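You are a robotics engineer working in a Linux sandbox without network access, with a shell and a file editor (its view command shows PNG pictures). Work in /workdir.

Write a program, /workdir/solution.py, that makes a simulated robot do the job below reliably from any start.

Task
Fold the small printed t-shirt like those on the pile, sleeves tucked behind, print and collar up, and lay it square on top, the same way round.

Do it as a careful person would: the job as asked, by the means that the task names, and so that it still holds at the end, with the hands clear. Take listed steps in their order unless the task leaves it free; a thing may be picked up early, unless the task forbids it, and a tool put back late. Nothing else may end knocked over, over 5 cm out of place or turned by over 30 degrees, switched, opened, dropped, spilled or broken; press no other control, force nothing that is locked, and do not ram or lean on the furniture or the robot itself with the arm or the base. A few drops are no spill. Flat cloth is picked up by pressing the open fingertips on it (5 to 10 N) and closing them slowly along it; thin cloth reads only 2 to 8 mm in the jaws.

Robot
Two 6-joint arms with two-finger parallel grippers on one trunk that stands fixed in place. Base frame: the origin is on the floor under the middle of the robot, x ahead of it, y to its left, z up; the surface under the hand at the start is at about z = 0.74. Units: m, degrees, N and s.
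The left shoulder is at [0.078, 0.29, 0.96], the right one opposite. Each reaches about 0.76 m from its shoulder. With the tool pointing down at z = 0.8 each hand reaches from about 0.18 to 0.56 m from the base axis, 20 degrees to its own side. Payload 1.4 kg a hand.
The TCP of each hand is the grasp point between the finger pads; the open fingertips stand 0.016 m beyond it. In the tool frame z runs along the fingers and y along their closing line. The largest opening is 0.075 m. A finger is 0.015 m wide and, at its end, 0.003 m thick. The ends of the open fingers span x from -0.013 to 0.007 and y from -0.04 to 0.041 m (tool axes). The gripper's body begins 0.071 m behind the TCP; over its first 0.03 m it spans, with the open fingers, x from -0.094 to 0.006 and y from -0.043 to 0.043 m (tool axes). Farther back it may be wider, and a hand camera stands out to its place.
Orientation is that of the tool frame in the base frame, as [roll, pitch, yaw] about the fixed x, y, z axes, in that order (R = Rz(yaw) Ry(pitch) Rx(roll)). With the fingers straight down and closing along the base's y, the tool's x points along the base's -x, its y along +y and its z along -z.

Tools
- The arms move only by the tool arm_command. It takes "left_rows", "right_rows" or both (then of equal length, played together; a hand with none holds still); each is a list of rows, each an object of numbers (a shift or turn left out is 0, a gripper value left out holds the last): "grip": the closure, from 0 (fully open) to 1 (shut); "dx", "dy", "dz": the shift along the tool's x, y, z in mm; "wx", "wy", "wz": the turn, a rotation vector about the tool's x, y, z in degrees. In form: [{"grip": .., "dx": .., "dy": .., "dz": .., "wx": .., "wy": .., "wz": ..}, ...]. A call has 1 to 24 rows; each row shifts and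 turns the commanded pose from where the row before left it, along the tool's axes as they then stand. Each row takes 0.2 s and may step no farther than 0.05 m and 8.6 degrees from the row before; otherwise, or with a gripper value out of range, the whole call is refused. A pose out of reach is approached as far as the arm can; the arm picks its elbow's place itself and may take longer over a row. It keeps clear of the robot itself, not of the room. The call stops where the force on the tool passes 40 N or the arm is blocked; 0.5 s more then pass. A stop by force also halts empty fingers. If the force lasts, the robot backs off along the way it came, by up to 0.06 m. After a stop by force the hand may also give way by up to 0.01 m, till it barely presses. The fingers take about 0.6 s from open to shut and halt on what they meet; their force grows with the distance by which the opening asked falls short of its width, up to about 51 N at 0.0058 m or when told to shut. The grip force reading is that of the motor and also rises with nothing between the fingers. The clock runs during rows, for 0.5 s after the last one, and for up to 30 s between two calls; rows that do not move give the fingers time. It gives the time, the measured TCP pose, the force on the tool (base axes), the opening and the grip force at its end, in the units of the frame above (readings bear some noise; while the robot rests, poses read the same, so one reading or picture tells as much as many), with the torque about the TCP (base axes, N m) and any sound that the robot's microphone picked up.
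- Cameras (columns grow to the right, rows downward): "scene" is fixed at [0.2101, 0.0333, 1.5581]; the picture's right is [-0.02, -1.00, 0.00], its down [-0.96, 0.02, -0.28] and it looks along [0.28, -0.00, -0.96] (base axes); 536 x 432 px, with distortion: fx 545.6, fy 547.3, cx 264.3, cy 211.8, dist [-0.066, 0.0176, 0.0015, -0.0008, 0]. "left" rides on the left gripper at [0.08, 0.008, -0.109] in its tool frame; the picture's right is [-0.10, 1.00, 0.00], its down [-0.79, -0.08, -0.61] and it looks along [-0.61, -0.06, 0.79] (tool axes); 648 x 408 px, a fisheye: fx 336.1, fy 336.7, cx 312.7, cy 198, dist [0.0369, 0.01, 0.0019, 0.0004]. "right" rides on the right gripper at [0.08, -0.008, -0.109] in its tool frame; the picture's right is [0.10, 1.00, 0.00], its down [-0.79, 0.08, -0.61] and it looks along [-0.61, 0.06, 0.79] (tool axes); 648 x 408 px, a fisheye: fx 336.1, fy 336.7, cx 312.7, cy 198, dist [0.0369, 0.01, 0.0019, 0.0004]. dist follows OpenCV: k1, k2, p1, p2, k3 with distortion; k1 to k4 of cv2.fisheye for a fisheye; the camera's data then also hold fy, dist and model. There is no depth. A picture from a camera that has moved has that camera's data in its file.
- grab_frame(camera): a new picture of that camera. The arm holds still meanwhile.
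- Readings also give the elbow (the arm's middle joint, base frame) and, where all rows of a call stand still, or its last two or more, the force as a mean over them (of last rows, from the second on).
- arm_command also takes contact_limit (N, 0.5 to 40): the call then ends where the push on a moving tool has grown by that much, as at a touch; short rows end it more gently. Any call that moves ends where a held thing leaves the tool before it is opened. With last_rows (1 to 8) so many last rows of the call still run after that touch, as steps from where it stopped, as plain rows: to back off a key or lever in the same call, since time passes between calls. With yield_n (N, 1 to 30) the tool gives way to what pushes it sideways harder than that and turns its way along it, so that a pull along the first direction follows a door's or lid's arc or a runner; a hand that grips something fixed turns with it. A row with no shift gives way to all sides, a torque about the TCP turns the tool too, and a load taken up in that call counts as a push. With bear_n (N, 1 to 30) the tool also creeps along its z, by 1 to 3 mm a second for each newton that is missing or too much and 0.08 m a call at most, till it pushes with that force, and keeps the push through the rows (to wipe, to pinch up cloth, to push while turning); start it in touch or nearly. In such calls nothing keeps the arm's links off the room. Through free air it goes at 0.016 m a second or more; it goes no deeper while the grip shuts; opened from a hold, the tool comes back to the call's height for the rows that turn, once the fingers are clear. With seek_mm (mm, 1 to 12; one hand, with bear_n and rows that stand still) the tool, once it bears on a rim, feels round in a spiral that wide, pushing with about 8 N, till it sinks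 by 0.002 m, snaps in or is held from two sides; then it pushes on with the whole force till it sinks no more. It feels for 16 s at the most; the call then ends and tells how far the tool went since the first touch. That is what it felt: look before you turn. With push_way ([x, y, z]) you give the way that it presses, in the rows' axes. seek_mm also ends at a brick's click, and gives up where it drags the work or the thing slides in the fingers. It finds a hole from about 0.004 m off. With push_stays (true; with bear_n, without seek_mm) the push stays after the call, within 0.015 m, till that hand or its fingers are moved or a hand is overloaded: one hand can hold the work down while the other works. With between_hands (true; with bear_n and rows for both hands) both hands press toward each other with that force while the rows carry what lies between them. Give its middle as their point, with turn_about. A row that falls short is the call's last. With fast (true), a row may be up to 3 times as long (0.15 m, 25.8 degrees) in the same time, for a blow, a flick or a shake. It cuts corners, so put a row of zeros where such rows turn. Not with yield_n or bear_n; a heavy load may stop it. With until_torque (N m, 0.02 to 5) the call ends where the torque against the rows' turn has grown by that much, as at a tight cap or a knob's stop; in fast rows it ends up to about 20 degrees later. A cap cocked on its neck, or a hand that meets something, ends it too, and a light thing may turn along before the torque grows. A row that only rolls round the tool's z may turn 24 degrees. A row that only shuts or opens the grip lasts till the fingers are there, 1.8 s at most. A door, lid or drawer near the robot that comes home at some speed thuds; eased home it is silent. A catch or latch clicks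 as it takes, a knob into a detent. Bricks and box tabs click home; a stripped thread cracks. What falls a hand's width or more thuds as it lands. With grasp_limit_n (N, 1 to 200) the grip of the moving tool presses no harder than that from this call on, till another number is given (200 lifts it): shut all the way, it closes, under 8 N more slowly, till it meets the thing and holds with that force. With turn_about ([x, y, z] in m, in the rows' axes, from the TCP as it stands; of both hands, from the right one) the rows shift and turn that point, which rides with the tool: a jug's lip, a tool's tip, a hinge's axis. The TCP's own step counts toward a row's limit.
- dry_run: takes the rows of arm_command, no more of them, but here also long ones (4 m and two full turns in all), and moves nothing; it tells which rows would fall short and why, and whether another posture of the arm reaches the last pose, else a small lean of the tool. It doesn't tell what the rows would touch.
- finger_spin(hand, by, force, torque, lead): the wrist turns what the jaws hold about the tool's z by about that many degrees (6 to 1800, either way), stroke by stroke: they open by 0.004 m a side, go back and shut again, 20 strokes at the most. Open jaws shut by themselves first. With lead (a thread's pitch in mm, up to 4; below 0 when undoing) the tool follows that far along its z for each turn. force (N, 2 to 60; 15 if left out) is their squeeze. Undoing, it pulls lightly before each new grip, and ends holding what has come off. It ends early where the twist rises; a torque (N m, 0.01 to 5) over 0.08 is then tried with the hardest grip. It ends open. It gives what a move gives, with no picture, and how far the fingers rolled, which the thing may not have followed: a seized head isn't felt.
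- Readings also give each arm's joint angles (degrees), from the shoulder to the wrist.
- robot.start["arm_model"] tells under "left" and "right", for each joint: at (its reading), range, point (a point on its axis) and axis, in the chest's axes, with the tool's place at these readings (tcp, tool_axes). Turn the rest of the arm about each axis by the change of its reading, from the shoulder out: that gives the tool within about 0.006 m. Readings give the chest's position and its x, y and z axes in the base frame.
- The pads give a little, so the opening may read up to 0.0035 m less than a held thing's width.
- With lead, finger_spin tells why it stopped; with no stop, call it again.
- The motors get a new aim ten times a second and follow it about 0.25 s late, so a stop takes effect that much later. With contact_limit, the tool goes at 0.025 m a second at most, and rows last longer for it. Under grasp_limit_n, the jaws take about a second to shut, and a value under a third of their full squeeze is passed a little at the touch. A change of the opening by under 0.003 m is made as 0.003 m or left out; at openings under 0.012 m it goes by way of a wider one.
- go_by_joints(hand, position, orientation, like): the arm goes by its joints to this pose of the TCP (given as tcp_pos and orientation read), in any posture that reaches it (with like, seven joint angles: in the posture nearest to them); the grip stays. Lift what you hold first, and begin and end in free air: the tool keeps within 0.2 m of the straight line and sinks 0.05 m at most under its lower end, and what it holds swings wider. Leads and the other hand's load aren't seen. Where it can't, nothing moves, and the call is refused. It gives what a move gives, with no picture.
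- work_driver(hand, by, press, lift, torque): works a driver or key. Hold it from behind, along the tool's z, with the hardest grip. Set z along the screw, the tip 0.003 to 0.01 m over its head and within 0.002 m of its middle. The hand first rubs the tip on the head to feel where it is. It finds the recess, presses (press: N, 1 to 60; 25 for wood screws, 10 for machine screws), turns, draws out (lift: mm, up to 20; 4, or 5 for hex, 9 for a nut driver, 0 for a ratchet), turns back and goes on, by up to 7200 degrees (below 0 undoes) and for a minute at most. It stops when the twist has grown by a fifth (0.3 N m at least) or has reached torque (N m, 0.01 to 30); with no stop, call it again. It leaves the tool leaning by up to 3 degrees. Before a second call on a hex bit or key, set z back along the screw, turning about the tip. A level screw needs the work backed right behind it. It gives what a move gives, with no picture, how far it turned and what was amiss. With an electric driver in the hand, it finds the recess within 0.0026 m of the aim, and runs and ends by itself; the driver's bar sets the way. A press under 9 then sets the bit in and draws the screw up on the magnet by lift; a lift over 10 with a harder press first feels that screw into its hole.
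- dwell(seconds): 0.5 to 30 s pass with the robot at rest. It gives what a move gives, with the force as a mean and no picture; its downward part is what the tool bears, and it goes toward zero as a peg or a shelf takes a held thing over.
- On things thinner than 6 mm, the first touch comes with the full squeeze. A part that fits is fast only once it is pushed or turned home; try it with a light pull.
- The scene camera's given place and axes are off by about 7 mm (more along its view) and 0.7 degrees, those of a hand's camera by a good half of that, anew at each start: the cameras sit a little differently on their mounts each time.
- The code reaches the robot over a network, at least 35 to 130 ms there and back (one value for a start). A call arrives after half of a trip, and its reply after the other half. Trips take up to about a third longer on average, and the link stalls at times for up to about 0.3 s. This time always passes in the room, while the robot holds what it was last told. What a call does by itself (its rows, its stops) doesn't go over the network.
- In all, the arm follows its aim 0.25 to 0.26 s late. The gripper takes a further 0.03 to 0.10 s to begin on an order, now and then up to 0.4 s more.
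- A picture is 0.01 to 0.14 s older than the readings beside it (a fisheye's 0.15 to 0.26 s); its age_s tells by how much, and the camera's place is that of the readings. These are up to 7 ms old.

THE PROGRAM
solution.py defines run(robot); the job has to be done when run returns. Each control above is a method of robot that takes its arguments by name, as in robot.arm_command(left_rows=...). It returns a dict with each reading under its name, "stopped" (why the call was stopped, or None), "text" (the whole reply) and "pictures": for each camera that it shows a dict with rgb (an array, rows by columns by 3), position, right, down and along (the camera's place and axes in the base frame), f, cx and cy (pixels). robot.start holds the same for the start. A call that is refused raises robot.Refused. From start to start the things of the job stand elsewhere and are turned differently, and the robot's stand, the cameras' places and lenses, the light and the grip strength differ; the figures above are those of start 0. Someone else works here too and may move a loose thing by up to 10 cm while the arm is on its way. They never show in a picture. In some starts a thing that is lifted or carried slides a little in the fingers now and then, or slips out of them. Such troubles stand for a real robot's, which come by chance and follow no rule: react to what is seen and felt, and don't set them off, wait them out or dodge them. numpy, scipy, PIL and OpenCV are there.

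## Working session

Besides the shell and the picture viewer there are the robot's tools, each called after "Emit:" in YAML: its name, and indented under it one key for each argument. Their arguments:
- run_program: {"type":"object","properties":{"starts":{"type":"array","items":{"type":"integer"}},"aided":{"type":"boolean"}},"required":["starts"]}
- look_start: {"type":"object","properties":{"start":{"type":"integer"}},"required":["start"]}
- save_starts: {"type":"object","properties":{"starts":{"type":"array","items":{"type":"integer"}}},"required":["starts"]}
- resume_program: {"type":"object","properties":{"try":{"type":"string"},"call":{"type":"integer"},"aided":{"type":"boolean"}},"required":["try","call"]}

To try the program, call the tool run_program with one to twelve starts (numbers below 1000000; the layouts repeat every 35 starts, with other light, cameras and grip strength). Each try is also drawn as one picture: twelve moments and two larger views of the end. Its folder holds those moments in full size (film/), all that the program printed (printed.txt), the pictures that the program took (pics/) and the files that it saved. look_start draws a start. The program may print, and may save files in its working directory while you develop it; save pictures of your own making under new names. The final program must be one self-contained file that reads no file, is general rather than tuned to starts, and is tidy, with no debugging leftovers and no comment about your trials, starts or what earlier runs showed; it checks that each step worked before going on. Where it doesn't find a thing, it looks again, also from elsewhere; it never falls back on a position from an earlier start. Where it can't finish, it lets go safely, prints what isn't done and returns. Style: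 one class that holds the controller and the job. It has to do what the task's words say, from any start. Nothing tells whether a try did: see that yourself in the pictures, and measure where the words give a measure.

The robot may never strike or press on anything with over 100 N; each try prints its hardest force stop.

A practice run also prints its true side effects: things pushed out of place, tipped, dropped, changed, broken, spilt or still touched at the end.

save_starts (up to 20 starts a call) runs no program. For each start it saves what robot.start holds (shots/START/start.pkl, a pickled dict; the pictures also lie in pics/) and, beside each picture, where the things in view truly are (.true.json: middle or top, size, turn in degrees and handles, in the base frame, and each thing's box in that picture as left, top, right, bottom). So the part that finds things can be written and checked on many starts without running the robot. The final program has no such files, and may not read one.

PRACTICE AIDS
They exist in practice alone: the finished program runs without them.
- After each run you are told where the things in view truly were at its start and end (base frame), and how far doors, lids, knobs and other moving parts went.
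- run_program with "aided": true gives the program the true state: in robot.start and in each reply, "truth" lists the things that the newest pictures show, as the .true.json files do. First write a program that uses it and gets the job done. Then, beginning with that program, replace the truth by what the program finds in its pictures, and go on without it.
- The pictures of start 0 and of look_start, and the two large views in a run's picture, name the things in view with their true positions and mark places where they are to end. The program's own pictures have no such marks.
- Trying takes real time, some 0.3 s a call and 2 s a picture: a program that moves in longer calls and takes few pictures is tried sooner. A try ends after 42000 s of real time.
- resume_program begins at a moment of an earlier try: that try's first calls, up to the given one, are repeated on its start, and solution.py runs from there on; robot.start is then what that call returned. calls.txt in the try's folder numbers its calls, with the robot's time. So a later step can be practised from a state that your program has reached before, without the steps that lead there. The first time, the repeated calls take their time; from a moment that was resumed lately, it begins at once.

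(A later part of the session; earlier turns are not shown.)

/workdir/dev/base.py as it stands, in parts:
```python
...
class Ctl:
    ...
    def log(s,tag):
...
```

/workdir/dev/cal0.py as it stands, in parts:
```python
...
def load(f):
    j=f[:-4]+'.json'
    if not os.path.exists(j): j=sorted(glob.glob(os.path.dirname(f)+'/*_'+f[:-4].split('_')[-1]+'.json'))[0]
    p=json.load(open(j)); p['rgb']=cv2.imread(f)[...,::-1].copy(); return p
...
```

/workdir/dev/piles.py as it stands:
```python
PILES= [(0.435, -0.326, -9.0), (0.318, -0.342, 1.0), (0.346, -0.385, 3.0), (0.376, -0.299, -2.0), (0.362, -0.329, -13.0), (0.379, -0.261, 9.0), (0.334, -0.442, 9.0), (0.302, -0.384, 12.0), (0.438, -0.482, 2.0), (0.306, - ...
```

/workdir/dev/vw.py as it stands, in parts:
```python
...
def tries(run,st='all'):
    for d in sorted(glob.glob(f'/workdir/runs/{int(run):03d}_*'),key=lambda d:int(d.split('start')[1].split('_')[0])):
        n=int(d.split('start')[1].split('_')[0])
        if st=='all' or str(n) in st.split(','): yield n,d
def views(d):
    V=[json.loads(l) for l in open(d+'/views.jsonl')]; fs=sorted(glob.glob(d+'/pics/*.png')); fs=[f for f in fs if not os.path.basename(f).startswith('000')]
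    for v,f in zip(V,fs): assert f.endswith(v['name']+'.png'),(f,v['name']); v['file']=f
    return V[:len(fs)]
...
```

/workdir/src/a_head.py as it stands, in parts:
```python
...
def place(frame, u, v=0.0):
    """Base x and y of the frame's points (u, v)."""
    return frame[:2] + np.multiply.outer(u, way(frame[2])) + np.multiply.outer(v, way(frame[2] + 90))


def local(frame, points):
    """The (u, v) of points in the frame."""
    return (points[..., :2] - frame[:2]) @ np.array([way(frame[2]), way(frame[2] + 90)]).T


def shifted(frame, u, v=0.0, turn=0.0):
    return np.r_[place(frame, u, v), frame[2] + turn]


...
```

View /workdir/dev/sheet.png

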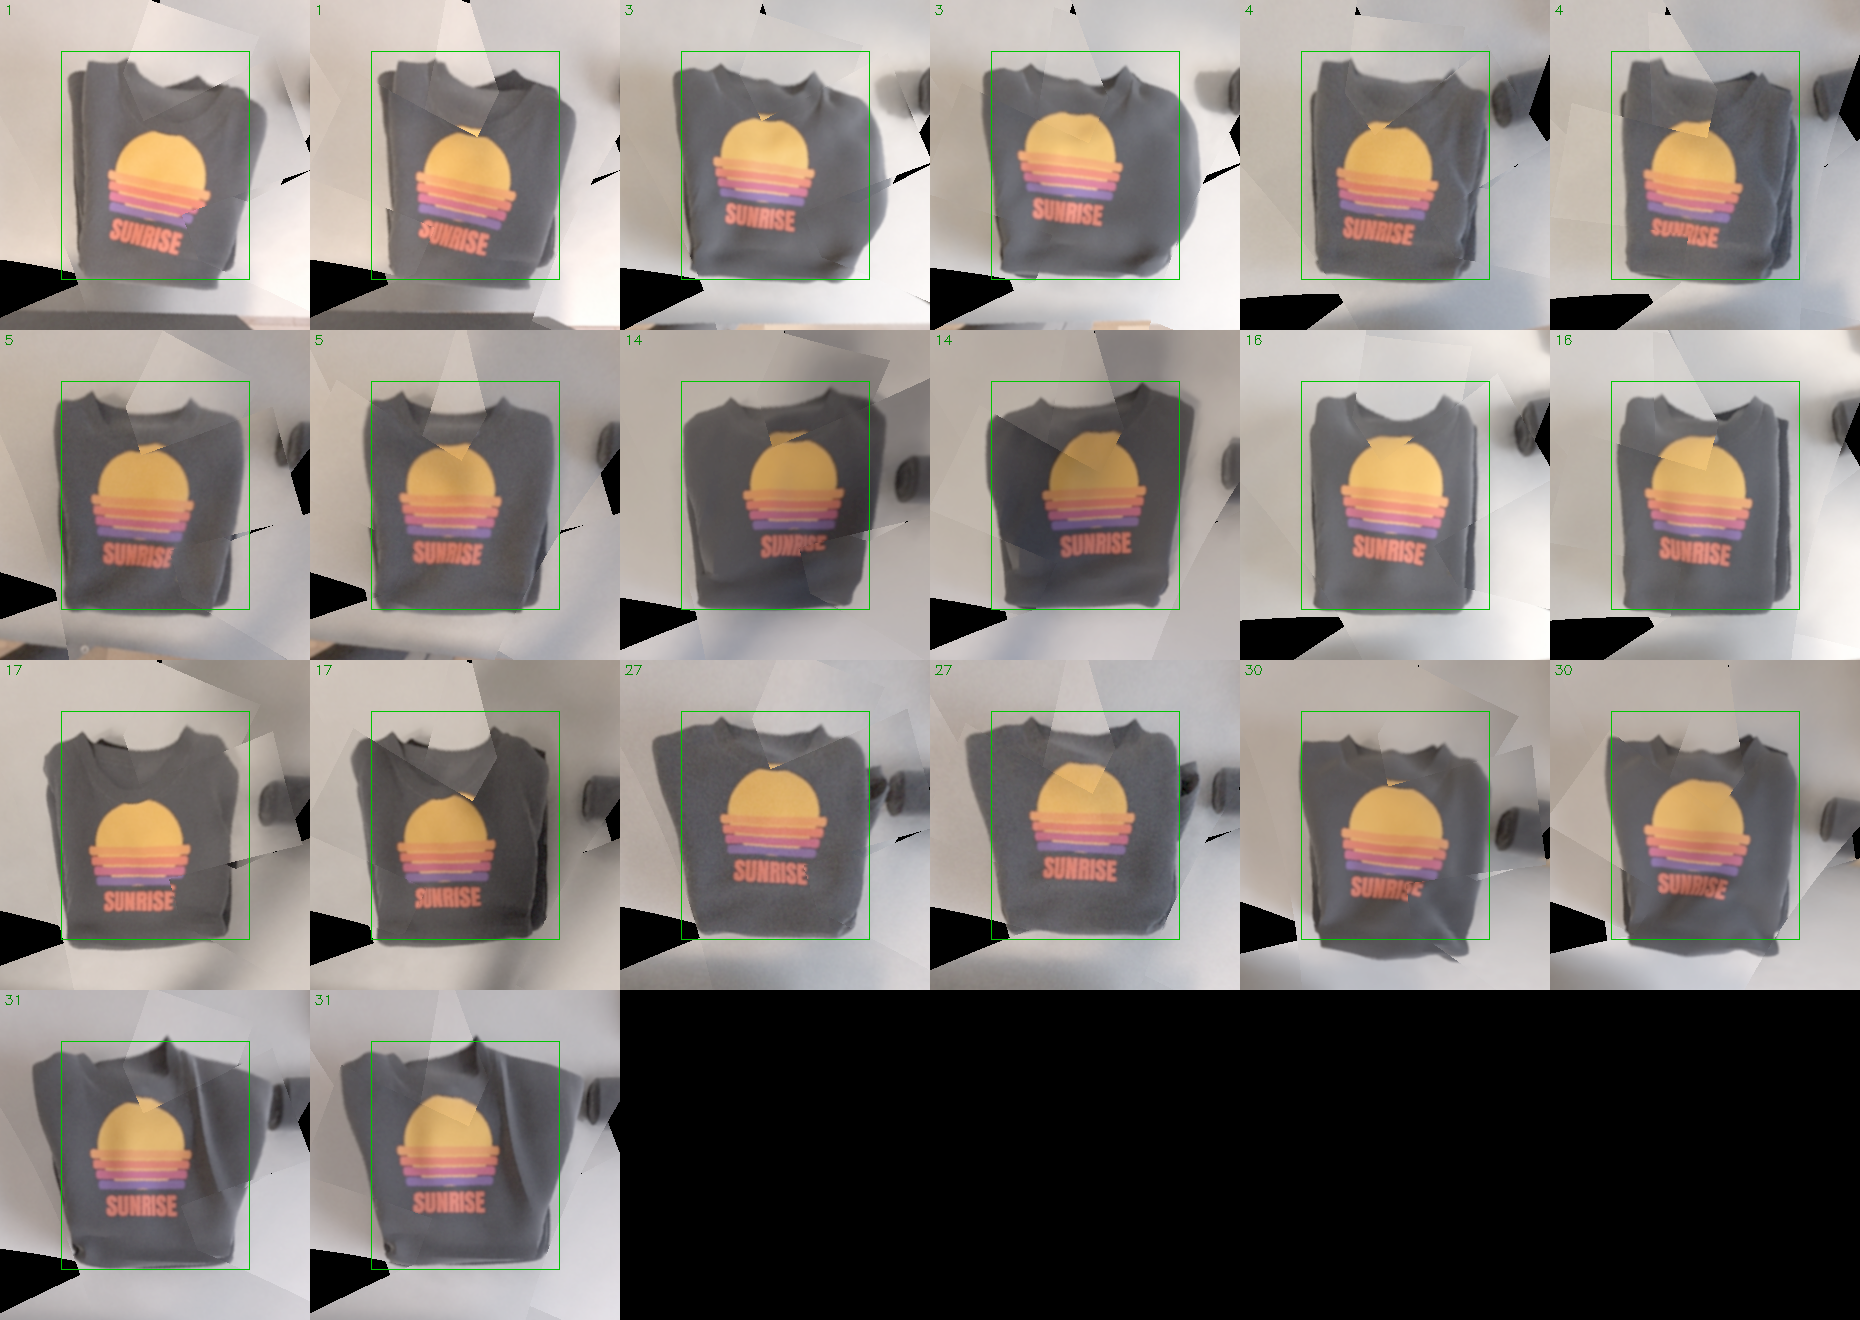

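```bash
cd /workdir && ls runs/016_start5/film runs/016_start5/pics; python3 - <<'E'
import json
V=[json.loads(l) for l in open('/workdir/runs/016_start5/views.jsonl')]
print(json.dumps(V[-1]['truth']))
E
cat runs/016_start5/log.txt | cut -c1-170
```

```text
runs/016_start5/film:
00_0s.png
01_8s.png
02_23s.png
03_35s.png
04_46s.png
05_65s.png
06_78s.png
07_92s.png
08_98s.png
09_112s.png
10_129s.png
11_139s.png

runs/016_start5/pics:
000_left.json
000_left.png
000_right.json
000_right.png
000_scene.json
000_scene.png
002_scene.json
002_scene.png
004_left.json
004_left.png
007_left.json
007_left.png
009_left.json
009_left.png
012_left.json
012_left.png
014_left.json
014_left.png
017_left.json
017_left.png
019_left.json
019_left.png
023_right.json
023_right.png
026_right.json
026_right.png
028_right.json
028_right.png
031_right.json
031_right.png
033_right.json
033_right.png
035_right.json
035_right.png
038_right.json
038_right.png
040_scene.json
040_scene.png
042_right.json
042_right.png
045_right.json
045_right.png
047_right.json
047_right.png
060_scene.json
060_scene.png
071_scene.json
071_scene.png
078_scene.json
078_scene.png
085_right.json
085_right.png
087_right.json
087_right.png
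089_right.json
089_right.png
[{"name": "small printed t-shirt", "centre": [0.364, -0.264, 0.819], "corners": [[0.261, -0.197, 0.817], [0.272, -0.34, 0.819], [0.468, -0.346, 0.815], [0.46, -0.162, 0.814]], "top_z": 0.844, "own_corners": [[0.434, -0.233, 0.81], [0.461, -0.315, 0.811], [0.375, -0.261, 0.816], [0.427, -0.245, 0.812]], "lies_open": 0.25, "neck": [0.469, -0.247, 0.804]}, {"name": "folded printed t-shirt", "centre": [0.376, -0.271, 0.792], "size": [0.189, 0.229, 0.021], "yaw": -83.0, "tilt": 0, "foot_top_z": [0.782, 0.802]}, {"name": "folded printed t-shirt", "centre": [0.384, -0.264, 0.771], "size": [0.189, 0.229, 0.021], "yaw": -80.0, "tilt": 0, "foot_top_z": [0.758, 0.783]}, {"name": "folded printed t-shirt", "centre": [0.388, -0.256, 0.75], "size": [0.189, 0.229, 0.021], "yaw": -82.0, "tilt": 0, "foot_top_z": [0.738, 0.762]}]
{'HEM_PINCH': (0.022, 0.07), 'SHOULDER_PINCH': (0.4, 0.07), 'FOLD_PINCH': 0.04, 'CARRY_TILT': 60}
run        t=2.5 r=6 n9 | 0.291 0.418 1.002 e(-9 -2 2) Fz-0 o74.9 | 0.292 -0.418 0.998 e(-8 2 -2) Fz-2 o74.9
   align True [0.2172, 0.1566, -2.6402, 0.742]
>> find_shirt [0.2172, 0.1566, -2.6402]
look_at    t=4.7 r=12 n7 | 0.346 0.205 0.942 e(-9 -5 0) Fz-1 o74.9 | 0.292 -0.420 0.999 e(-8 0 -1) Fz-2 o74.9
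   align True [0.2233, 0.1527, -2.7415, 0.7422]
look_at    t=7.8 r=20 n11 | 0.400 0.070 0.875 e(2 -5 -1) Fz-1 o74.9 | 0.292 -0.420 0.999 e(-8 0 -1) Fz-1 o74.9
   align True [0.2234, 0.1545, -2.6334, 0.7422]
look_at    t=10.2 r=29 n8 | 0.424 0.165 0.848 e(2 -2 -2) Fz0 o74.9 | 0.292 -0.420 0.999 e(-8 0 -1) Fz-1 o74.9
   align True [0.2241, 0.1535, -2.0705, 0.7422]
look_at    t=12.8 r=37 n9 | 0.359 0.240 0.887 e(-8 0 -1) Fz-1 o74.9 | 0.292 -0.420 0.999 e(-8 0 -1) Fz-2 o74.9
   align True [0.2237, 0.1569, -2.1676, 0.7422]
look_at    t=15.3 r=48 n8 | 0.459 0.252 0.851 e(-6 1 1) Fz1 o74.9 | 0.292 -0.420 0.999 e(-8 0 -1) Fz-1 o74.9
   align True [0.2229, 0.1591, -2.5124, 0.7421]
look_at    t=18.0 r=56 n9 | 0.417 0.256 0.928 e(-6 0 -3) Fz-0 o74.9 | 0.292 -0.420 0.999 e(-8 0 -1) Fz-1 o74.9
   align True [0.2234, 0.1587, -2.4887, 0.7422]
look_at    t=21.0 r=68 n11 | 0.320 0.234 0.896 e(-12 0 3) Fz0 o74.9 | 0.293 -0.420 0.999 e(-7 0 -1) Fz-0 o74.9
   align True [0.2233, 0.1587, -2.3858, 0.7422]
calibrate  t=23.5 r=78 n8 | 0.292 0.418 0.999 e(-8 -2 -1) Fz-1 o74.9 | 0.293 -0.420 0.999 e(-7 0 -1) Fz0 o74.9
look_at    t=26.7 r=87 n13 | 0.292 0.417 1.000 e(-8 -3 0) Fz-2 o74.9 | 0.324 0.052 0.931 e(-10 -1 2) Fz-1 o74.9
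   align True [0.2206, 0.1563, -2.5405, 0.7423]
look_at    t=29.6 r=96 n10 | 0.291 0.414 1.000 e(-9 -6 0) Fz-0 o74.9 | 0.374 0.170 0.871 e(-2 -5 3) Fz-1 o74.9
   align True [0.2216, 0.156, -2.3659, 0.7423]
look_at    t=32.2 r=106 n8 | 0.291 0.414 1.000 e(-9 -6 0) Fz-2 o74.9 | 0.421 0.113 0.838 e(-1 0 -12) Fz0 o74.9
   align True [0.2218, 0.156, -2.3475, 0.7423]
look_at    t=35.2 r=116 n10 | 0.292 0.415 1.001 e(-8 -5 1) Fz-2 o74.9 | 0.360 0.050 0.891 e(-5 -5 3) Fz-2 o74.9
   align True [0.2219, 0.1562, -2.3366, 0.7423]
look_at    t=37.7 r=126 n8 | 0.292 0.415 1.001 e(-8 -5 1) Fz0 o74.9 | 0.473 0.042 0.853 e(4 3 3) Fz-1 o74.9
   align True [0.2223, 0.1553, -2.2685, 0.7422]
look_at    t=40.1 r=135 n8 | 0.293 0.414 1.001 e(-7 -6 1) Fz-2 o74.9 | 0.383 0.003 0.916 e(-6 -6 -6) Fz-1 o74.9
   align True [0.2226, 0.1554, -2.2496, 0.7423]
look_at    t=43.3 r=146 n12 | 0.293 0.415 1.001 e(-7 -5 1) Fz-0 o74.9 | 0.293 0.030 0.890 e(-10 -7 4) Fz1 o74.9
   align True [0.2224, 0.1558, -2.418, 0.7423]
calibrate  t=46.4 r=159 n11 | 0.293 0.415 1.002 e(-7 -5 2) Fz-1 o74.9 | 0.295 -0.421 1.002 e(-5 -1 2) Fz-0 o74.9
>> calibrate [0.2224, 0.1558, -2.418]
look_at    t=49.3 r=168 n11 | 0.293 0.415 1.002 e(-7 -5 2) Fz-1 o74.9 | 0.362 -0.262 0.939 e(-6 1 2) Fz0 o74.9
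   align True [0.3732, -0.257, 8.5655, 0.7931]
look_at    t=52.2 r=177 n10 | 0.293 0.415 1.002 e(-7 -5 2) Fz-0 o74.9 | 0.337 -0.259 0.933 e(-7 -3 -1) Fz-1 o74.9
   align True [0.3733, -0.258, 9.0035, 0.793]
look_at    t=55.6 r=187 n13 | 0.293 0.415 1.003 e(-7 -5 3) Fz-0 o74.9 | 0.349 -0.258 0.938 e(-7 -4 2) Fz1 o74.9
   align True [0.3747, -0.2588, 8.9234, 0.7927]
>> measure_pile [0.3747, -0.2588, 8.9234] 0.8032
find_pile  t=58.9 r=197 n12 | 0.293 0.416 1.002 e(-7 -4 2) Fz-1 o74.9 | 0.295 -0.417 1.000 e(-5 3 0) Fz-2 o74.9
>> find_pile [0.3747, -0.2588, 8.9234] 0.8032
tuck       t=62.1 r=204 n13 | 0.243 0.155 0.875 e(-1 1 -5) Fz-0 o74.9 | 0.598 0.004 0.881 e(1 4 1) Fz-1 o74.9
press_on   t=65.0 r=244 n11 | 0.245 0.080 0.740 e(3 -5 -2) Fz9 o48.1 | 0.596 0.073 0.747 e(-3 3 5) Fz8 o48.1
close      t=67.5 r=365 n1 | 0.245 0.081 0.740 e(3 -4 -2) Fz12 o3.1 | 0.596 0.072 0.747 e(-3 2 5) Fz8 o2.9
tuck       t=70.2 r=480 n10 | 0.285 0.135 0.930 e(2 1 -2) Fz-1 o2.9 | 0.620 0.010 0.915 e(-7 2 -17) Fz-1 o2.9
tuck       t=73.5 r=637 n13 | 0.234 -0.019 0.760 e(6 -2 0) Fz-0 o2.9 | 0.568 -0.136 0.762 e(-4 6 2) Fz3 o2.9
release    t=74.4 r=683 n1 | 0.232 -0.022 0.760 e(4 -5 0) Fz1 o21.8 | 0.570 -0.137 0.763 e(-2 5 3) Fz2 o21.8
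release    t=78.1 r=751 n15 | 0.291 0.421 0.998 e(-9 1 -2) Fz-1 o74.9 | 0.296 -0.417 0.997 e(-4 3 -3) Fz1 o74.9
>> find_tucked [0.2268, 0.0118, -17.16]
tuck       t=81.5 r=762 n13 | 0.291 0.133 0.879 e(2 -6 -1) Fz-1 o74.9 | 0.609 -0.104 0.879 e(0 3 -1) Fz-1 o74.9
press_on   t=84.4 r=811 n11 | 0.270 0.069 0.740 e(2 -3 -2) Fz8 o48.1 | 0.630 -0.038 0.745 e(1 2 3) Fz7 o47.8
close      t=86.5 r=931 n1 | 0.271 0.069 0.740 e(3 -4 -2) Fz11 o3.1 | 0.629 -0.038 0.745 e(0 2 3) Fz9 o3.4
tuck       t=89.2 r=1044 n10 | 0.234 -0.048 0.896 e(6 -2 -1) Fz-1 o3.1 | 0.596 -0.159 0.883 e(-1 1 -14) Fz0 o3.1
tuck       t=92.3 r=1150 n12 | 0.275 0.078 0.758 e(8 -3 -2) Fz1 o3.1 | 0.642 -0.028 0.774 e(6 5 14) Fz0 o3.1
release    t=93.3 r=1186 n1 | 0.275 0.077 0.758 e(8 -4 -2) Fz0 o22.1 | 0.644 -0.027 0.773 e(8 6 13) Fz1 o22.1
release    t=97.8 r=1246 n19 | 0.292 0.419 1.000 e(-8 -1 0) Fz-1 o74.9 | 0.292 -0.417 1.002 e(-8 3 2) Fz2 o74.9
>> find_strip [0.4309, -0.0255, -18.6001] 0.1482
lay_on     t=102.5 r=1261 n19 | 0.452 0.052 0.891 e(-5 1 -1) Fz-1 o74.9 | 0.402 -0.103 0.887 e(-3 -2 -5) Fz1 o74.9
press_on   t=105.4 r=1336 n11 | 0.446 0.011 0.745 e(2 -1 3) Fz8 o47.3 | 0.424 -0.071 0.747 e(6 -7 5) Fz14 o47.8
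close      t=107.3 r=1445 n1 | 0.441 0.013 0.745 e(-3 1 3) Fz10 o4.7 | 0.424 -0.072 0.746 e(6 -8 4) Fz15 o3.9
lay_on     t=112.0 r=1633 n20 | 0.489 -0.202 1.065 e(-2 -5 10) Fz1 o4.4 | 0.497 -0.282 1.051 e(-8 0 -3) Fz-0 o3.6
lay_on     t=116.0 r=1783 n16 | 0.274 -0.234 0.836 e(4 -2 8) Fz0 o4.4 | 0.283 -0.315 0.825 e(0 1 -3) Fz-0 o3.4
release    t=121.6 r=1982 n1 | 0.273 -0.234 0.835 e(3 -2 7) Fz1 o22.4 | 0.283 -0.319 0.824 e(0 -2 -4) Fz-1 o21.6
release    t=126.5 r=2060 n21 | 0.292 0.417 1.000 e(-8 -3 0) Fz-1 o74.9 | 0.293 -0.418 0.999 e(-7 2 -1) Fz-0 o74.9
look_at    t=129.3 r=2067 n11 | 0.291 0.419 1.000 e(-9 -1 0) Fz-1 o74.9 | 0.358 -0.262 0.957 e(-11 2 3) Fz-1 o74.9
look_at    t=131.9 r=2077 n10 | 0.291 0.419 1.000 e(-9 -1 0) Fz-2 o74.9 | 0.331 -0.261 0.951 e(-11 -3 1) Fz-1 o74.9
look_at    t=135.5 r=2087 n14 | 0.291 0.419 1.001 e(-9 -1 1) Fz-2 o74.9 | 0.344 -0.262 0.957 e(-9 -5 4) Fz2 o74.9
run        t=138.5 r=2096 n12 | 0.291 0.419 1.001 e(-9 -1 1) Fz-2 o74.9 | 0.293 -0.416 1.000 e(-7 4 0) Fz-1 o74.9
```

View /workdir/runs/016_start5/film.png

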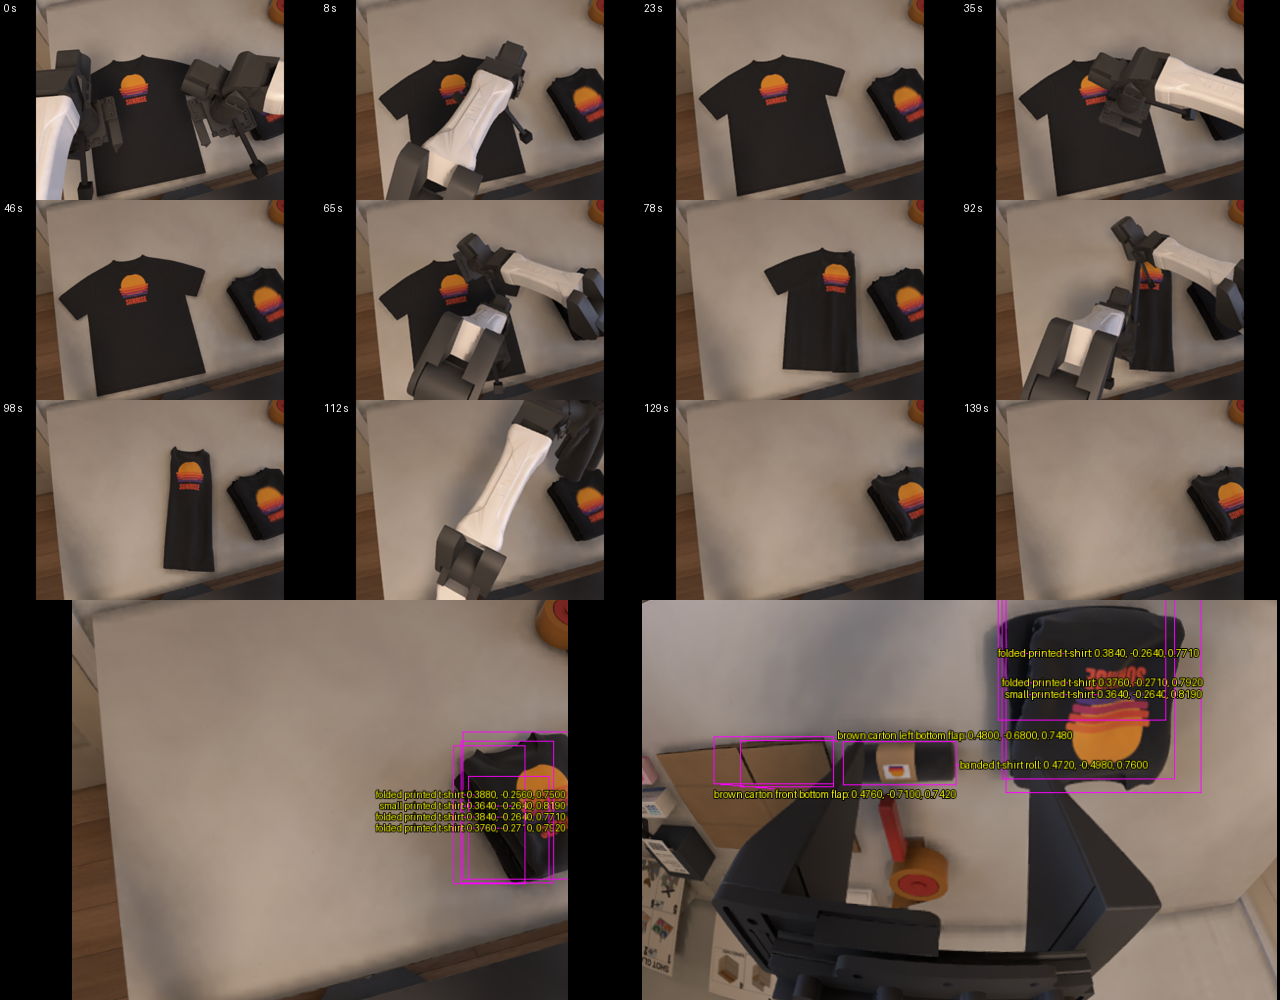

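```bash
cd /workdir && cat > dev/tr2.py <<'E'
# hem corners after each tuck, in the shirt's own frame (v), and the pinch at the half fold
exec(open('/workdir/dev/vw.py').read())
for n,d in tries(*sys.argv[1:3]):
    V=[v for v in views(d) if v['tag']=='cloth_near']; o='%3d'%n; L=open(d+'/log.txt').read()
    g=lambda v:[t for t in v['truth'] if t['name'].startswith('small')]
    m=re.findall(r'>> find_tucked (\[.*?\])',L); m2=re.findall(r'>> find_strip (\[.*?\])',L)
    f=lambda F,t:' '.join('(%d %d)'%tuple(1000*local(F,np.array(p))) for p in t['own_corners']+[t['neck']])+' top %.0f'%(1000*(t['top_z']-0.74))
    if m and g(V[0]): o+=' one '+f(np.array(eval(m[0])),g(V[0])[0])
    if m2 and g(V[-1]): o+=' | two '+f(shifted(np.array(eval(m2[0])),-0.218),g(V[-1])[0])
    print(o)
E
python3 dev/tr2.py 16 all; python3 dev/tr2.py 15 all; python3 - <<'E'
import json
for t in json.load(open('/workdir/shots/0/pics/000_scene.true.json'))['things']:
    if t['name'].startswith('small'): print(t)
E
sed -n 1,200p dev/p9.py | cut -c1-220; grep -n "VAR\|^V" dev/p7.py dev/p8.py | cut -c1-400
```

```text
  1 one (-2 169) (-7 22) (323 85) (339 254) (420 8) top 23 | two (1 -12) (-10 -33) (326 -21) (337 21) (418 8) top 30
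  3 one (-3 169) (-4 43) (321 87) (339 255) (422 8) top 21 | two (14 -13) (0 -34) (329 -10) (348 18) (433 12) top 28
  4 one (-1 166) (-7 39) (321 93) (344 254) (418 5) top 26 | two (15 -37) (-10 -33) (325 -28) (362 18) (421 3) top 33
  5 one (-1 169) (-3 10) (297 57) (339 254) (424 5) top 23 | two (14 -9) (13 -11) (305 8) (343 42) (436 12) top 31
 12
 13
 14 one (-12 -33) (-4 -170) (344 -257) (322 -84) (421 -3) top 31 | two (3 25) (16 17) (352 -31) (338 25) (433 -8) top 32
 16 one (0 168) (-4 10) (317 85) (344 252) (427 7) top 22 | two (13 -4) (6 -2) (333 -17) (355 15) (436 10) top 27
 17 one (-1 163) (0 -2) (321 79) (338 248) (424 4) top 32 | two (-1 -2) (-3 -15) (319 -30) (334 8) (420 7) top 31
 27 one (-3 172) (-12 7) (304 68) (341 252) (417 8) top 22 | two (11 17) (6 -16) (342 -21) (346 11) (433 8) top 31
 30 one (-3 167) (-6 43) (326 85) (342 253) (420 4) top 24 | two (22 -23) (3 -29) (341 -27) (362 13) (435 6) top 31
 31 one (0 170) (-4 15) (314 90) (341 253) (425 6) top 27 | two (17 -10) (12 -7) (326 -26) (357 14) (435 9) top 31
  0
  2
  6
  8
 10
 14
 17
 19
 20
 22
 25
 33
{'name': 'small printed t-shirt', 'centre': [0.454, 0.096, 0.742], 'corners': [[0.226, 0.268, 0.742], [0.219, -0.065, 0.742], [0.563, -0.159, 0.743], [0.574, 0.346, 0.743]], 'top_z': 0.748, 'own_corners': [[0.226, 0.268, 0.742], [0.219, -0.065, 0.742], [0.563, -0.159, 0.743], [0.574, 0.346, 0.743]], 'lies_open': 1.0, 'neck': [0.657, 0.092, 0.742], 'box': [85, 79, 329, 359]}
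def run(robot):
    c=Ctl(robot); Z=0.742
    T=[t for t in robot.start['truth'] if t['name'].startswith('small')][0]
    no=int(os.getcwd().split('start')[-1]); fake='fake' in os.getcwd()
    V=dict(H1=0.24,H2=0.155,roll=20,v=0.08,pull=0.004,un=0.022,uf=0.39,rot=20,over=0.008,vh=0.064)
    V.update(VARS.get(no,{})); c.note(V); v=V['v']
    a=ang(np.array(T['neck'][:2])-T['centre'][:2]); S=Fr(T['centre'][:2]-0.231*way(a),a)
    px,py,pa=PILES[no%35]; P=Fr(np.array([px,py])-0.115*way(pa),pa,0.803)
    BASE={h:np.array([0.06,0.3*sg]) for h,sg in SIDE.items()}
    ASIDE={h:([0.3,0.42*sg,1.0],ori(10*sg)) for h,sg in SIDE.items()}
    def view(tag):
        c.move([{'right':view_pose(np.r_[P(0.115,0),0.82],-45),'grip':0,'step':0.048}],tag='view')
        for t in robot.grab_frame(camera='right').get('truth',[]):
            if t['name'].startswith('small'): c.note('TRUTH',tag,t['centre'],t['own_corners'],t['neck'],t['top_z']); return t
    def up(hands,g=0.7):
        c.grip(hands,[g]); return {h:(c.goal[h][0]+[0,0,0.08],c.goal[h][1]) for h in hands}
    def grasp(h,p,a):
        d=p-BASE[h]; t=np.interp(np.linalg.norm(d),[0.44,0.57,0.65],[0,30,40])
        y=a+np.clip(ang(d)-a,-1,1)*min(abs(ang(d)-a),max(0,t-20))
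        return ori(y,t,y)
    def tuck(F,D,sg,near,far,Hh,mix,over):
        uf=V['uf']
        while np.linalg.norm(F(uf,sg*v)-BASE[far])>0.655: uf-=0.005
        us={near:V['un'],far:uf}; R0={h:grasp(h,F(u,sg*v),F.a) for h,u in us.items()}
        y=F(V['un'],sg*v)[1]*SIDE[far]; need=np.interp(y,[-0.05,0.08],[0,38])
        R0[near]=ori(F.a,np.interp(F(V['un'],sg*v)[0],[0.22,0.29],[-20,0]),F.a)
        side=lambda G:SIDE[far]*G.ev
        if need>8:
            c.move([{far:ASIDE[far],near:(np.r_[F(V['un'],sg*v),0.86],R0[near]),'step':0.048}],tag='over')
            c.pinch({near:(F(V['un'],sg*v),R0[near])})
            c.move([{near:(np.r_[F(V['un'],sg*v),Z+0.01],lean(R0[near],side(F),need)),far:(np.r_[F(uf,sg*v)+0.08*side(F),0.88],R0[far]),'step':0.048}],tag='lean')
            c.pinch({far:(F(uf,sg*v),R0[far])})
        else:
            c.move([{h:(np.r_[F(u,sg*v+0.06*SIDE[h]),0.88],R0[h]) for h,u in us.items()}],tag='over')
            c.pinch({h:(F(u,sg*v),R0[h]) for h,u in us.items()})
        def f(G,d,z,r,pull=1,**k):
            w={}
            for h,u in us.items():
                p=G(u+pull*V['pull']*(1 if h==far else -1),sg*(v+d)); R=spin([0,0,np.radians(G.a-F.a)])@R0[h]
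                l=-sg*SIDE[far]*r*V['roll']
                if h==near: l=max(l,np.interp(p[1]*SIDE[far]-0.003*G.a*SIDE[far],[-0.14,-0.04,0.07],[-35,0,38]))
                w[h]=(np.r_[p,Z+z],lean(R,side(G),l))
            return dict(w,**k)
        M=F.mix(D,mix); back=Hh-0.03
        c.move([f(F,-0.025,0.06,0.3,step=0.03),f(F.mix(M,0.5),-0.6*back,Hh*0.9,0.7,step=0.035),f(M,-back,Hh,1,step=0.035),f(M,-back,Hh,1,n=1)],tag='lift'); c.truth('hang')
        c.move([f(M,-back+0.01,Hh-0.025,1,step=0.02),f(D,-0.045,0.075,1,step=0.022),f(D,over-0.012,0.03,1,step=0.02),f(D,over,0.018,1,step=0.02)],tag='lay')
        c.move([up(H),dict(ASIDE,step=0.048)],tag='aside'); return c.truth('tucked')
    sg=-1 if S(0.2,0)[1]>-0.012 else 1; far,near=('left','right')[::sg]
    D=Fr([0.235,-sg*0.035],sg*V['rot'])
    if sg<0:
        gap=min((P(u,0.095)-D(0,-v))@-D.ev for u in (0,0.23))
        if gap<0.06: D=Fr(D.o+[0,0.06-gap],D.a)
    T=tuck(S,D,sg,near,far,V['H1'],1,0.0)
    F=D
    if not fake:
        k=np.array(T['own_corners'])[:,:2]; n=np.array(T['neck'][:2]); a=ang(n-k[0 if sg<0 else 1])-sg*np.degrees(np.arctan2(0.1665,0.435)); F=Fr(k[0 if sg<0 else 1]+sg*0.1665*way(a+90),a)
    T=tuck(F,F,-sg,near,far,V['H2'],1,V['over'])
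    if not fake: n=np.array(T['neck'][:2]); a=ang(n-T['centre'][:2]); F=Fr(n-0.432*way(a),a)
    R=lambda G,h:ori(G.a-SIDE[h]*90,33,G.a-SIDE[h]*90); u=0.218; vh=V['vh']
    f=lambda G,u,z,w=vh+0.003,**k: dict({h:(np.r_[G(u,s*w),G.z+z],R(G,h)) for h,s in SIDE.items()},**k)
    c.move([f(F,u,0.15,vh+0.04,step=0.048)],tag='over')
    c.pinch({h:(F(u,s*vh),R(F,h)) for h,s in SIDE.items()})
    L=0.215; D=P
    while np.linalg.norm(D(L+0.025,vh)-BASE['left'])>0.768: D=Fr(D(0,0.003),D.a,D.z)
    c.move([f(F,u+0.01,0.12,step=0.03),f(F,u+0.02,L+0.10),f(D,L+0.025,L+0.04,step=0.035),f(D,L+0.025,L+0.035,n=2)],tag='lift')
    c.move([f(D,L+0.025,L,step=0.02),f(D,0.035,0.035,step=0.025),f(D,0.015,0.025,step=0.02)],tag='lay')
    c.move([up(H),dict(left=([0.38,0.15,1.0],ori(-20)),right=(np.r_[P(0.12,-0.05),1.0],ori(P.a+30)),step=0.048)],tag='aside'); view('laid')
    off=(D.o-P.o)@P.ev
    if off>0.015:
        p=D(0.105,-0.06); Rr=ori(P.a-90*0,0)
        c.pinch({'right':(p,Rr)},z=0.812,opening=0.04)
        c.move([{'right':(np.r_[p,0.822],Rr),'step':0.01},{'right':(np.r_[p-off*P.ev,0.822],Rr),'step':0.012}],tag='drag')
        c.move([up(['right'])],tag='up'); view('dragged')
VARS={3:{},38:dict(H1=0.30,roll=0),73:dict(H1=0.19,roll=35),0:dict(H2=0.175),35:dict(rot=12,v=0.085,over=0.015),6:{},41:dict(roll=35,H2=0.14,pull=0.008),
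 8:{},14:dict(H1=0.30),24:dict(un=0.035),5:dict(H1=0.19),22:dict(roll=0)}
```

```bash
cd /workdir && grep -v "align\|look_at" runs/016_start12/log.txt | cut -c1-200 | head -20; python3 - <<'E'
import pickle,json,numpy as np
s=pickle.load(open('/workdir/shots/0/start.pkl','rb'))
print(s['arm_model']['right']['range'])
for i in range(35):
    t=[t for t in json.load(open(f'/workdir/shots/{i}/pics/000_scene.true.json'))['things'] if t['name'].startswith('small')][0]
    c=np.array(t['own_corners']); print(i,np.round((c[0]+c[1])[:2]/2,3),round(np.degrees(np.arctan2(*(np.array(t['neck'])-(c[0]+c[1])/2)[1::-1]))),end=' | ')
E
grep -h "press_on" runs/01[56]*/log.txt | awk '{print $6,$7,$12,$16,$17,$22}' | sort | head -12
```

```text
{'HEM_PINCH': (0.022, 0.062), 'SHOULDER_PINCH': (0.4, 0.068), 'FOLD_PINCH': 0.036, 'CARRY_TILT': 38}
run        t=2.4 r=6 n8 | 0.295 0.422 1.005 e(-5 2 5) Fz-1 o75.1 | 0.300 -0.422 1.000 e(0 -2 0) Fz-2 o75.1
>> find_shirt [0.1884, 0.0246, -3.4218]
calibrate  t=24.8 r=79 n9 | 0.294 0.421 1.002 e(-6 1 2) Fz-0 o75.1 | 0.302 -0.424 1.002 e(2 -4 2) Fz-1 o75.1
calibrate  t=47.3 r=158 n10 | 0.294 0.420 1.004 e(-6 0 4) Fz-1 o75.1 | 0.292 -0.421 1.001 e(-8 -1 1) Fz-0 o75.1
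>> calibrate [0.1911, 0.0251, -3.4261]
>> measure_pile [0.3379, -0.3712, 13.9692] 0.8041
find_pile  t=60.1 r=202 n12 | 0.294 0.420 1.005 e(-6 0 5) Fz-0 o75.1 | 0.293 -0.417 0.999 e(-7 3 -1) Fz-1 o75.1
>> find_pile [0.3379, -0.3712, 13.9692] 0.8041
tuck       t=62.7 r=210 n10 | 0.216 0.026 0.879 e(2 -6 -1) Fz-0 o75.1 | 0.294 -0.416 0.999 e(-6 4 -1) Fz-1 o75.1
press_on   t=65.4 r=247 n11 | 0.210 -0.043 0.746 e(1 -5 4) Fz8 o48.1 | 0.294 -0.416 1.000 e(-6 4 0) Fz-1 o75.1
      ! left hand OOR: row 10 (row 10: the arm would meet the robot's body; short by 0.004 m and 1.0 degrees)
press_on   t=66.2 r=282 n3 | 0.210 -0.043 0.746 e(1 -5 4) Fz9 o48.1 | 0.294 -0.416 1.000 e(0 0 0) Fz0 o75.1
      ! left hand OOR: row 1 (row 1: the arm would meet the robot's body; short by 0.022 m and 2.0 degrees)
press_on   t=67.0 r=317 n3 | 0.210 -0.043 0.746 e(1 -5 4) Fz10 o48.1 | 0.294 -0.416 1.000 e(0 0 0) Fz-1 o75.1
      ! left hand OOR: row 1 (row 1: the arm would meet the robot's body; short by 0.022 m and 3.0 degrees)
press_on   t=67.8 r=354 n3 | 0.210 -0.043 0.746 e(1 -5 4) Fz10 o48.1 | 0.294 -0.416 1.000 e(0 0 0) Fz-1 o75.1
      ! left hand OOR: row 1 (row 1: the arm would meet the robot's body; short by 0.021 m and 3.0 degrees)
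Traceback (most recent call last):
  File "solution.py", line 819, in run
[[-148.0, 173.0], [-88.0, 118.0], [0.0, 0.0], [2.0, 175.0], [-88.0, 88.0], [2.0, 178.0], [-118.0, 118.0]]
0 [0.222 0.102] -1 | 1 [0.219 0.07 ] -9 | 2 [0.282 0.016] -3 | 3 [0.262 0.072] 3 | 4 [0.201 0.086] -4 | 5 [0.224 0.156] -2 | 6 [0.25  0.005] 0 | 7 [0.238 0.019] 3 | 8 [ 0.214 -0.084] 4 | 9 [0.21 0.12] -3 | 10 [ 0.258 -0.038] -7 | 11 [ 0.22  -0.021] -4 | 12 [0.193 0.021] -3 | 13 [0.246 0.076] 3 | 14 [ 0.299 -0.06 ] -3 | 15 [0.248 0.016] -2 | 16 [0.272 0.03 ] 3 | 17 [0.246 0.115] -3 | 18 [0.2   0.104] -7 | 19 [0.291 0.011] -3 | 20 [ 0.275 -0.017] -4 | 21 [0.248 0.007] -7 | 22 [0.304 0.068] 0 | 23 [ 0.22  -0.021] -4 | 24 [0.246 0.067] -7 | 25 [ 0.302 -0.03 ] -1 | 26 [0.246 0.043] -2 | 27 [0.21  0.082] -3 | 28 [0.218 0.124] -3 | 29 [0.255 0.042] -3 | 30 [0.209 0.053] -8 | 31 [0.258 0.065] 4 | 32 [0.245 0.032] -2 | 33 [ 0.196 -0.062] 2 | 34 [0.217 0.03 ] -1 |      
0.210 -0.043 Fz10 -0.416 1.000 o75.1
0.210 -0.043 Fz10 -0.416 1.000 o75.1
0.210 -0.043 Fz8 -0.416 1.000 o75.1
0.210 -0.043 Fz9 -0.416 1.000 o75.1
0.215 0.015 Fz-1 -0.007 0.746 o48.1
0.217 0.013 Fz13 -0.415 1.001 o74.9
0.220 -0.020 Fz0 -0.068 0.744 o48.0
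0.220 -0.023 Fz12 -0.415 0.998 o75.0
0.228 -0.001 Fz-1 -0.011 0.747 o48.1
0.229 -0.007 Fz0 -0.059 0.749 o48.0
0.230 -0.004 Fz10 -0.415 0.999 o75.0
```

```bash
cd /workdir && cat > dev/t5.py <<'E'
exec(open('/workdir/dev/vw.py').read())
for n,d in tries(16):
    L=open(d+'/log.txt').read().split('\n'); k=[i for i,l in enumerate(L) if l.startswith('>> find_strip')]
    if not k: continue
    P=np.array(eval(re.findall(r'measure_pile (\[.*?\])','\n'.join(L))[-1])); F=np.array(eval(re.findall(r'find_strip (\[.*?\])',L[k[0]])[0]))
    cam=place(F,0,-0.04-0.16); V=views(d)
    T=[[t for t in v['truth'] if t['name'].startswith('folded') and t['centre'][2]>0.785] for v in V]; T=[t[0] for t in T if t]
    print(n,'cam in pile frame',local(P,cam),'moved',np.array(T[-1]['centre'])-T[0]['centre'],T[-1]['yaw']-T[0]['yaw'],[l[27:] for l in L[k[0]:] if l.startswith('press_on')][0])
E
python3 dev/t5.py; cat dev/coll.py | head -60
```

```text
1 cam in pile frame [0.052 0.098] moved [-0.001 -0.001  0.   ] 0.0 11 | 0.452 -0.008 0.746 e(0 -1 4) Fz10 o47.8 | 0.421 -0.111 0.750 e(4 -5 8) Fz15 o48.0
3 cam in pile frame [-0.016  0.056] moved [-0.002 -0.001  0.   ] 1.0 11 | 0.431 -0.022 0.748 e(-2 -3 6) Fz10 o48.1 | 0.415 -0.093 0.747 e(5 -6 5) Fz16 o48.4
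4 cam in pile frame [-0.004  0.08 ] moved [0. 0. 0.] 1.0 11 | 0.449 -0.022 0.751 e(1 -2 9) Fz10 o47.6 | 0.427 -0.103 0.747 e(4 -6 5) Fz14 o47.6
5 cam in pile frame [-0.001  0.044] moved [-0.003 -0.01   0.   ] -2.0 11 | 0.446 0.011 0.745 e(2 -1 3) Fz8 o47.3 | 0.424 -0.071 0.747 e(6 -7 5) Fz14 o47.8
14 cam in pile frame [0.115 0.186] moved [0.    0.017 0.   ] -1.0 11 | 0.415 0.090 0.746 e(2 1 4) Fz12 o48.1 | 0.443 0.007 0.751 e(1 3 9) Fz12 o47.6
16 cam in pile frame [0.   0.05] moved [0.004 0.009 0.   ] -1.0 11 | 0.437 -0.047 0.745 e(-1 -3 3) Fz7 o48.1 | 0.417 -0.126 0.748 e(6 -7 6) Fz16 o48.1
17 cam in pile frame [-0.031  0.094] moved [0. 0. 0.] 0.0 11 | 0.452 -0.014 0.746 e(1 -1 4) Fz9 o48.3 | 0.427 -0.095 0.744 e(2 -6 2) Fz14 o47.9
27 cam in pile frame [0.004 0.097] moved [ 0.    -0.001  0.   ] 1.0 11 | 0.443 -0.000 0.748 e(-1 -1 6) Fz10 o47.9 | 0.418 -0.100 0.747 e(6 -6 5) Fz14 o47.7
30 cam in pile frame [0.03  0.144] moved [0. 0. 0.] 0.0 11 | 0.435 -0.005 0.747 e(0 -3 5) Fz9 o48.3 | 0.409 -0.104 0.744 e(3 -3 2) Fz13 o47.7
31 cam in pile frame [-0.035  0.082] moved [-0.003 -0.002  0.   ] 1.0 11 | 0.443 -0.008 0.747 e(1 -3 5) Fz9 o47.8 | 0.415 -0.107 0.747 e(6 -6 5) Fz17 o47.7
import json,re,sys,numpy as np,pickle
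exec(open('/workdir/dev/base.py').read())
def frames(arm,q,sg):
    R=np.eye(3); t=np.zeros(3); P=[];A=[]
    for a,p,d in zip(arm.ax,arm.pt,q-arm.at):
        P.append(R@p+t); A.append(R@a); Q=spin(a*d); t=t+R@(p-Q@p); R=R@Q
    T=R@arm.R0; tcp=R@arm.tip+t-T@TIP; F=[]
    def fr(o,x,y):
        x=x/np.linalg.norm(x); y=y-x*(x@y); y/=np.linalg.norm(y); F.append(np.c_[x,y*sg,np.cross(x,y),o])
    fr(P[1],P[2]-P[1],A[1]); fr(P[2],P[3]-P[2],A[1]); fr(P[3],A[4]*np.sign(A[4]@(P[4]-P[3])),A[1]); fr(P[5],T[:,2],np.cross(T[:,2],A[4])*np.sign(A[4]@(P[4]-P[3])))
    F.append(np.c_[T[:,0],T[:,1]*sg,T[:,2],tcp])
    return np.array(F)
LINK=[0,0,0,1,1,1,1,1,2,2,2,2,3,3,4,4,4,4,4,4,4,4,4,4]
S0=np.array([[.1,0,0,.04],[.18,0,0,.04],[.263,0,0,.05],[.05,0,0,.04],[.1,0,0,.04],[.15,0,0,.04],[.2,0,0,.04],[.25,0,0,.04],
 [0.0,0,-0.04,.04],[0.04,0,-0.07,.04],[0.07,0.015,-0.07,.03],[0.07,-0.015,-0.07,.03],[-0.035,0,0,.04],[0,0,0,.04],
 [0,.038,0.005,.012],[0,-.038,0.005,.012],[-.02,.035,-.05,.02],[-.02,-.035,-.05,.02],[-.07,.02,-.09,.025],[-.07,-.02,-.09,.025],[-.02,.02,-.095,.03],[-.02,-.02,-.095,.03],[.08,.008,-.109,.02],[.04,0,-.115,.015]])
B0=np.array([[.158,.41,.3,.857],[0.0,.2,.86,1.2],[.06,.3,.05,1.0]])
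def centres(F,S): return np.einsum('nkij,kj->nki',F[:,LINK],np.c_[S[:,:3],np.ones(len(S))])
def gap(Fl,Fr,S):
    a=centres(Fl,S); b=centres(Fr,S)
    return (np.linalg.norm(a[:,:,None]-b[:,None],axis=3)-S[:,3][:,None]-S[:,3]).min((1,2))
def body(F,S,B):
    c=centres(F,S)[:,5:]; o=[]
    x,y,r,z1=B[2]; d=np.stack([np.hypot(c[...,0]-x,np.abs(c[...,1])-y)-r,c[...,2]-z1],-1)
    o.append((np.linalg.norm(np.maximum(d,0),axis=-1)+np.minimum(d.max(-1),0)-S[5:,3]).min(1))
    for x,y,z0,z1 in B[:2]:
        d=np.stack([c[...,0]-x,np.abs(c[...,1])-y,np.maximum(z0-c[...,2],c[...,2]-z1)],-1)
        o.append((np.linalg.norm(np.maximum(d,0),axis=-1)+np.minimum(d.max(-1),0)-S[5:,3]).min(1))
    return np.min(o,0)
if __name__=='__main__':
    from scipy.optimize import least_squares
    D={'arm':[], 'body':[]}
    for s in (0,1,2,3,6,7):
        m=json.load(open(f'runs/010_start{s}/model.json')); arm={h:Arm(m[h]) for h in H}
        for l in open(f'runs/010_start{s}/probe.jsonl'):
            l=json.loads(l); t=l['text']; mm=sorted((int(a),b) for a,b in re.findall(r'row (\d+): ([^;]*);',t))
            F=lambda k:[frames(arm[h],np.array(l['q'][h][k-1]),SIDE[h]) for h in H]
            n=len(l['q']['left'])
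            if not mm:
                for kk in D: D[kk].append((F(n),1))
            elif mm[0][0]>5:
                k=mm[0][0]; kk='arm' if 'other' in mm[0][1] else 'body' if 'body' in mm[0][1] else None
                if kk:
                    D[kk].append((F(k),-1))
                    for k2 in D: D[k2].append((F(k-1),1))
    X={k:(np.array([d[0][0] for d in v]),np.array([d[0][1] for d in v]),np.array([d[1] for d in v])) for k,v in D.items()}
    def un(x): return x[:S0.size].reshape(S0.shape),x[S0.size:].reshape(B0.shape)
    S0[:,3]*=0.75; S0[14:,:3]=[[0,.04,.012],[0,-.04,.012],[0,.05,-.06],[0,-.05,-.06],[-.085,.04,-.08],[-.085,-.04,-.08],[-.02,.02,-.11],[-.02,-.02,-.11],[.09,0,-.115],[.04,0,-.115]]; S0[14:,3]=[.008,.008,.012,.012,.012,.012,.025,.025,.02,.012]
    x0=np.r_[S0.ravel(),B0.ravel()]
    for k in X:
        Fl,Fr,y=X[k]; v=(gap(Fl,Fr,S0) if k=='arm' else np.minimum(body(Fl,S0,B0),body(Fr,S0,B0)))*y; keep=v<0.04; X[k]=(Fl[keep],Fr[keep],y[keep])
    def parts(x):
        S,B=un(x); Fl,Fr,y=X['arm']; a=gap(Fl,Fr,S)*y; Fl,Fr,y=X['body']; b=np.minimum(body(Fl,S,B),body(Fr,S,B))*y
        return a,b
    def res(x):
        a,b=parts(x); return np.r_[np.minimum(a-0.002,0),np.minimum(b-0.002,0),(x-x0)*np.r_[np.full(S0.size,0.3),np.full(B0.size,0.15)]]
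    r=least_squares(res,x0,loss='soft_l1',f_scale=0.005,max_nfev=20,diff_step=None,x_scale=0.01)
    a,b=parts(r.x); S,B=un(r.x); np.set_printoptions(precision=3,suppress=True,linewidth=150)
    for n,v in(('arm',a),('body',b)): print(n,len(v),[(t,int((v<-t).sum())) for t in(0,.005,.01,.02,.04)])
    print(np.c_[LINK,S]); print(B); pickle.dump((S,B),open('dev/coll.pkl','wb'))
```

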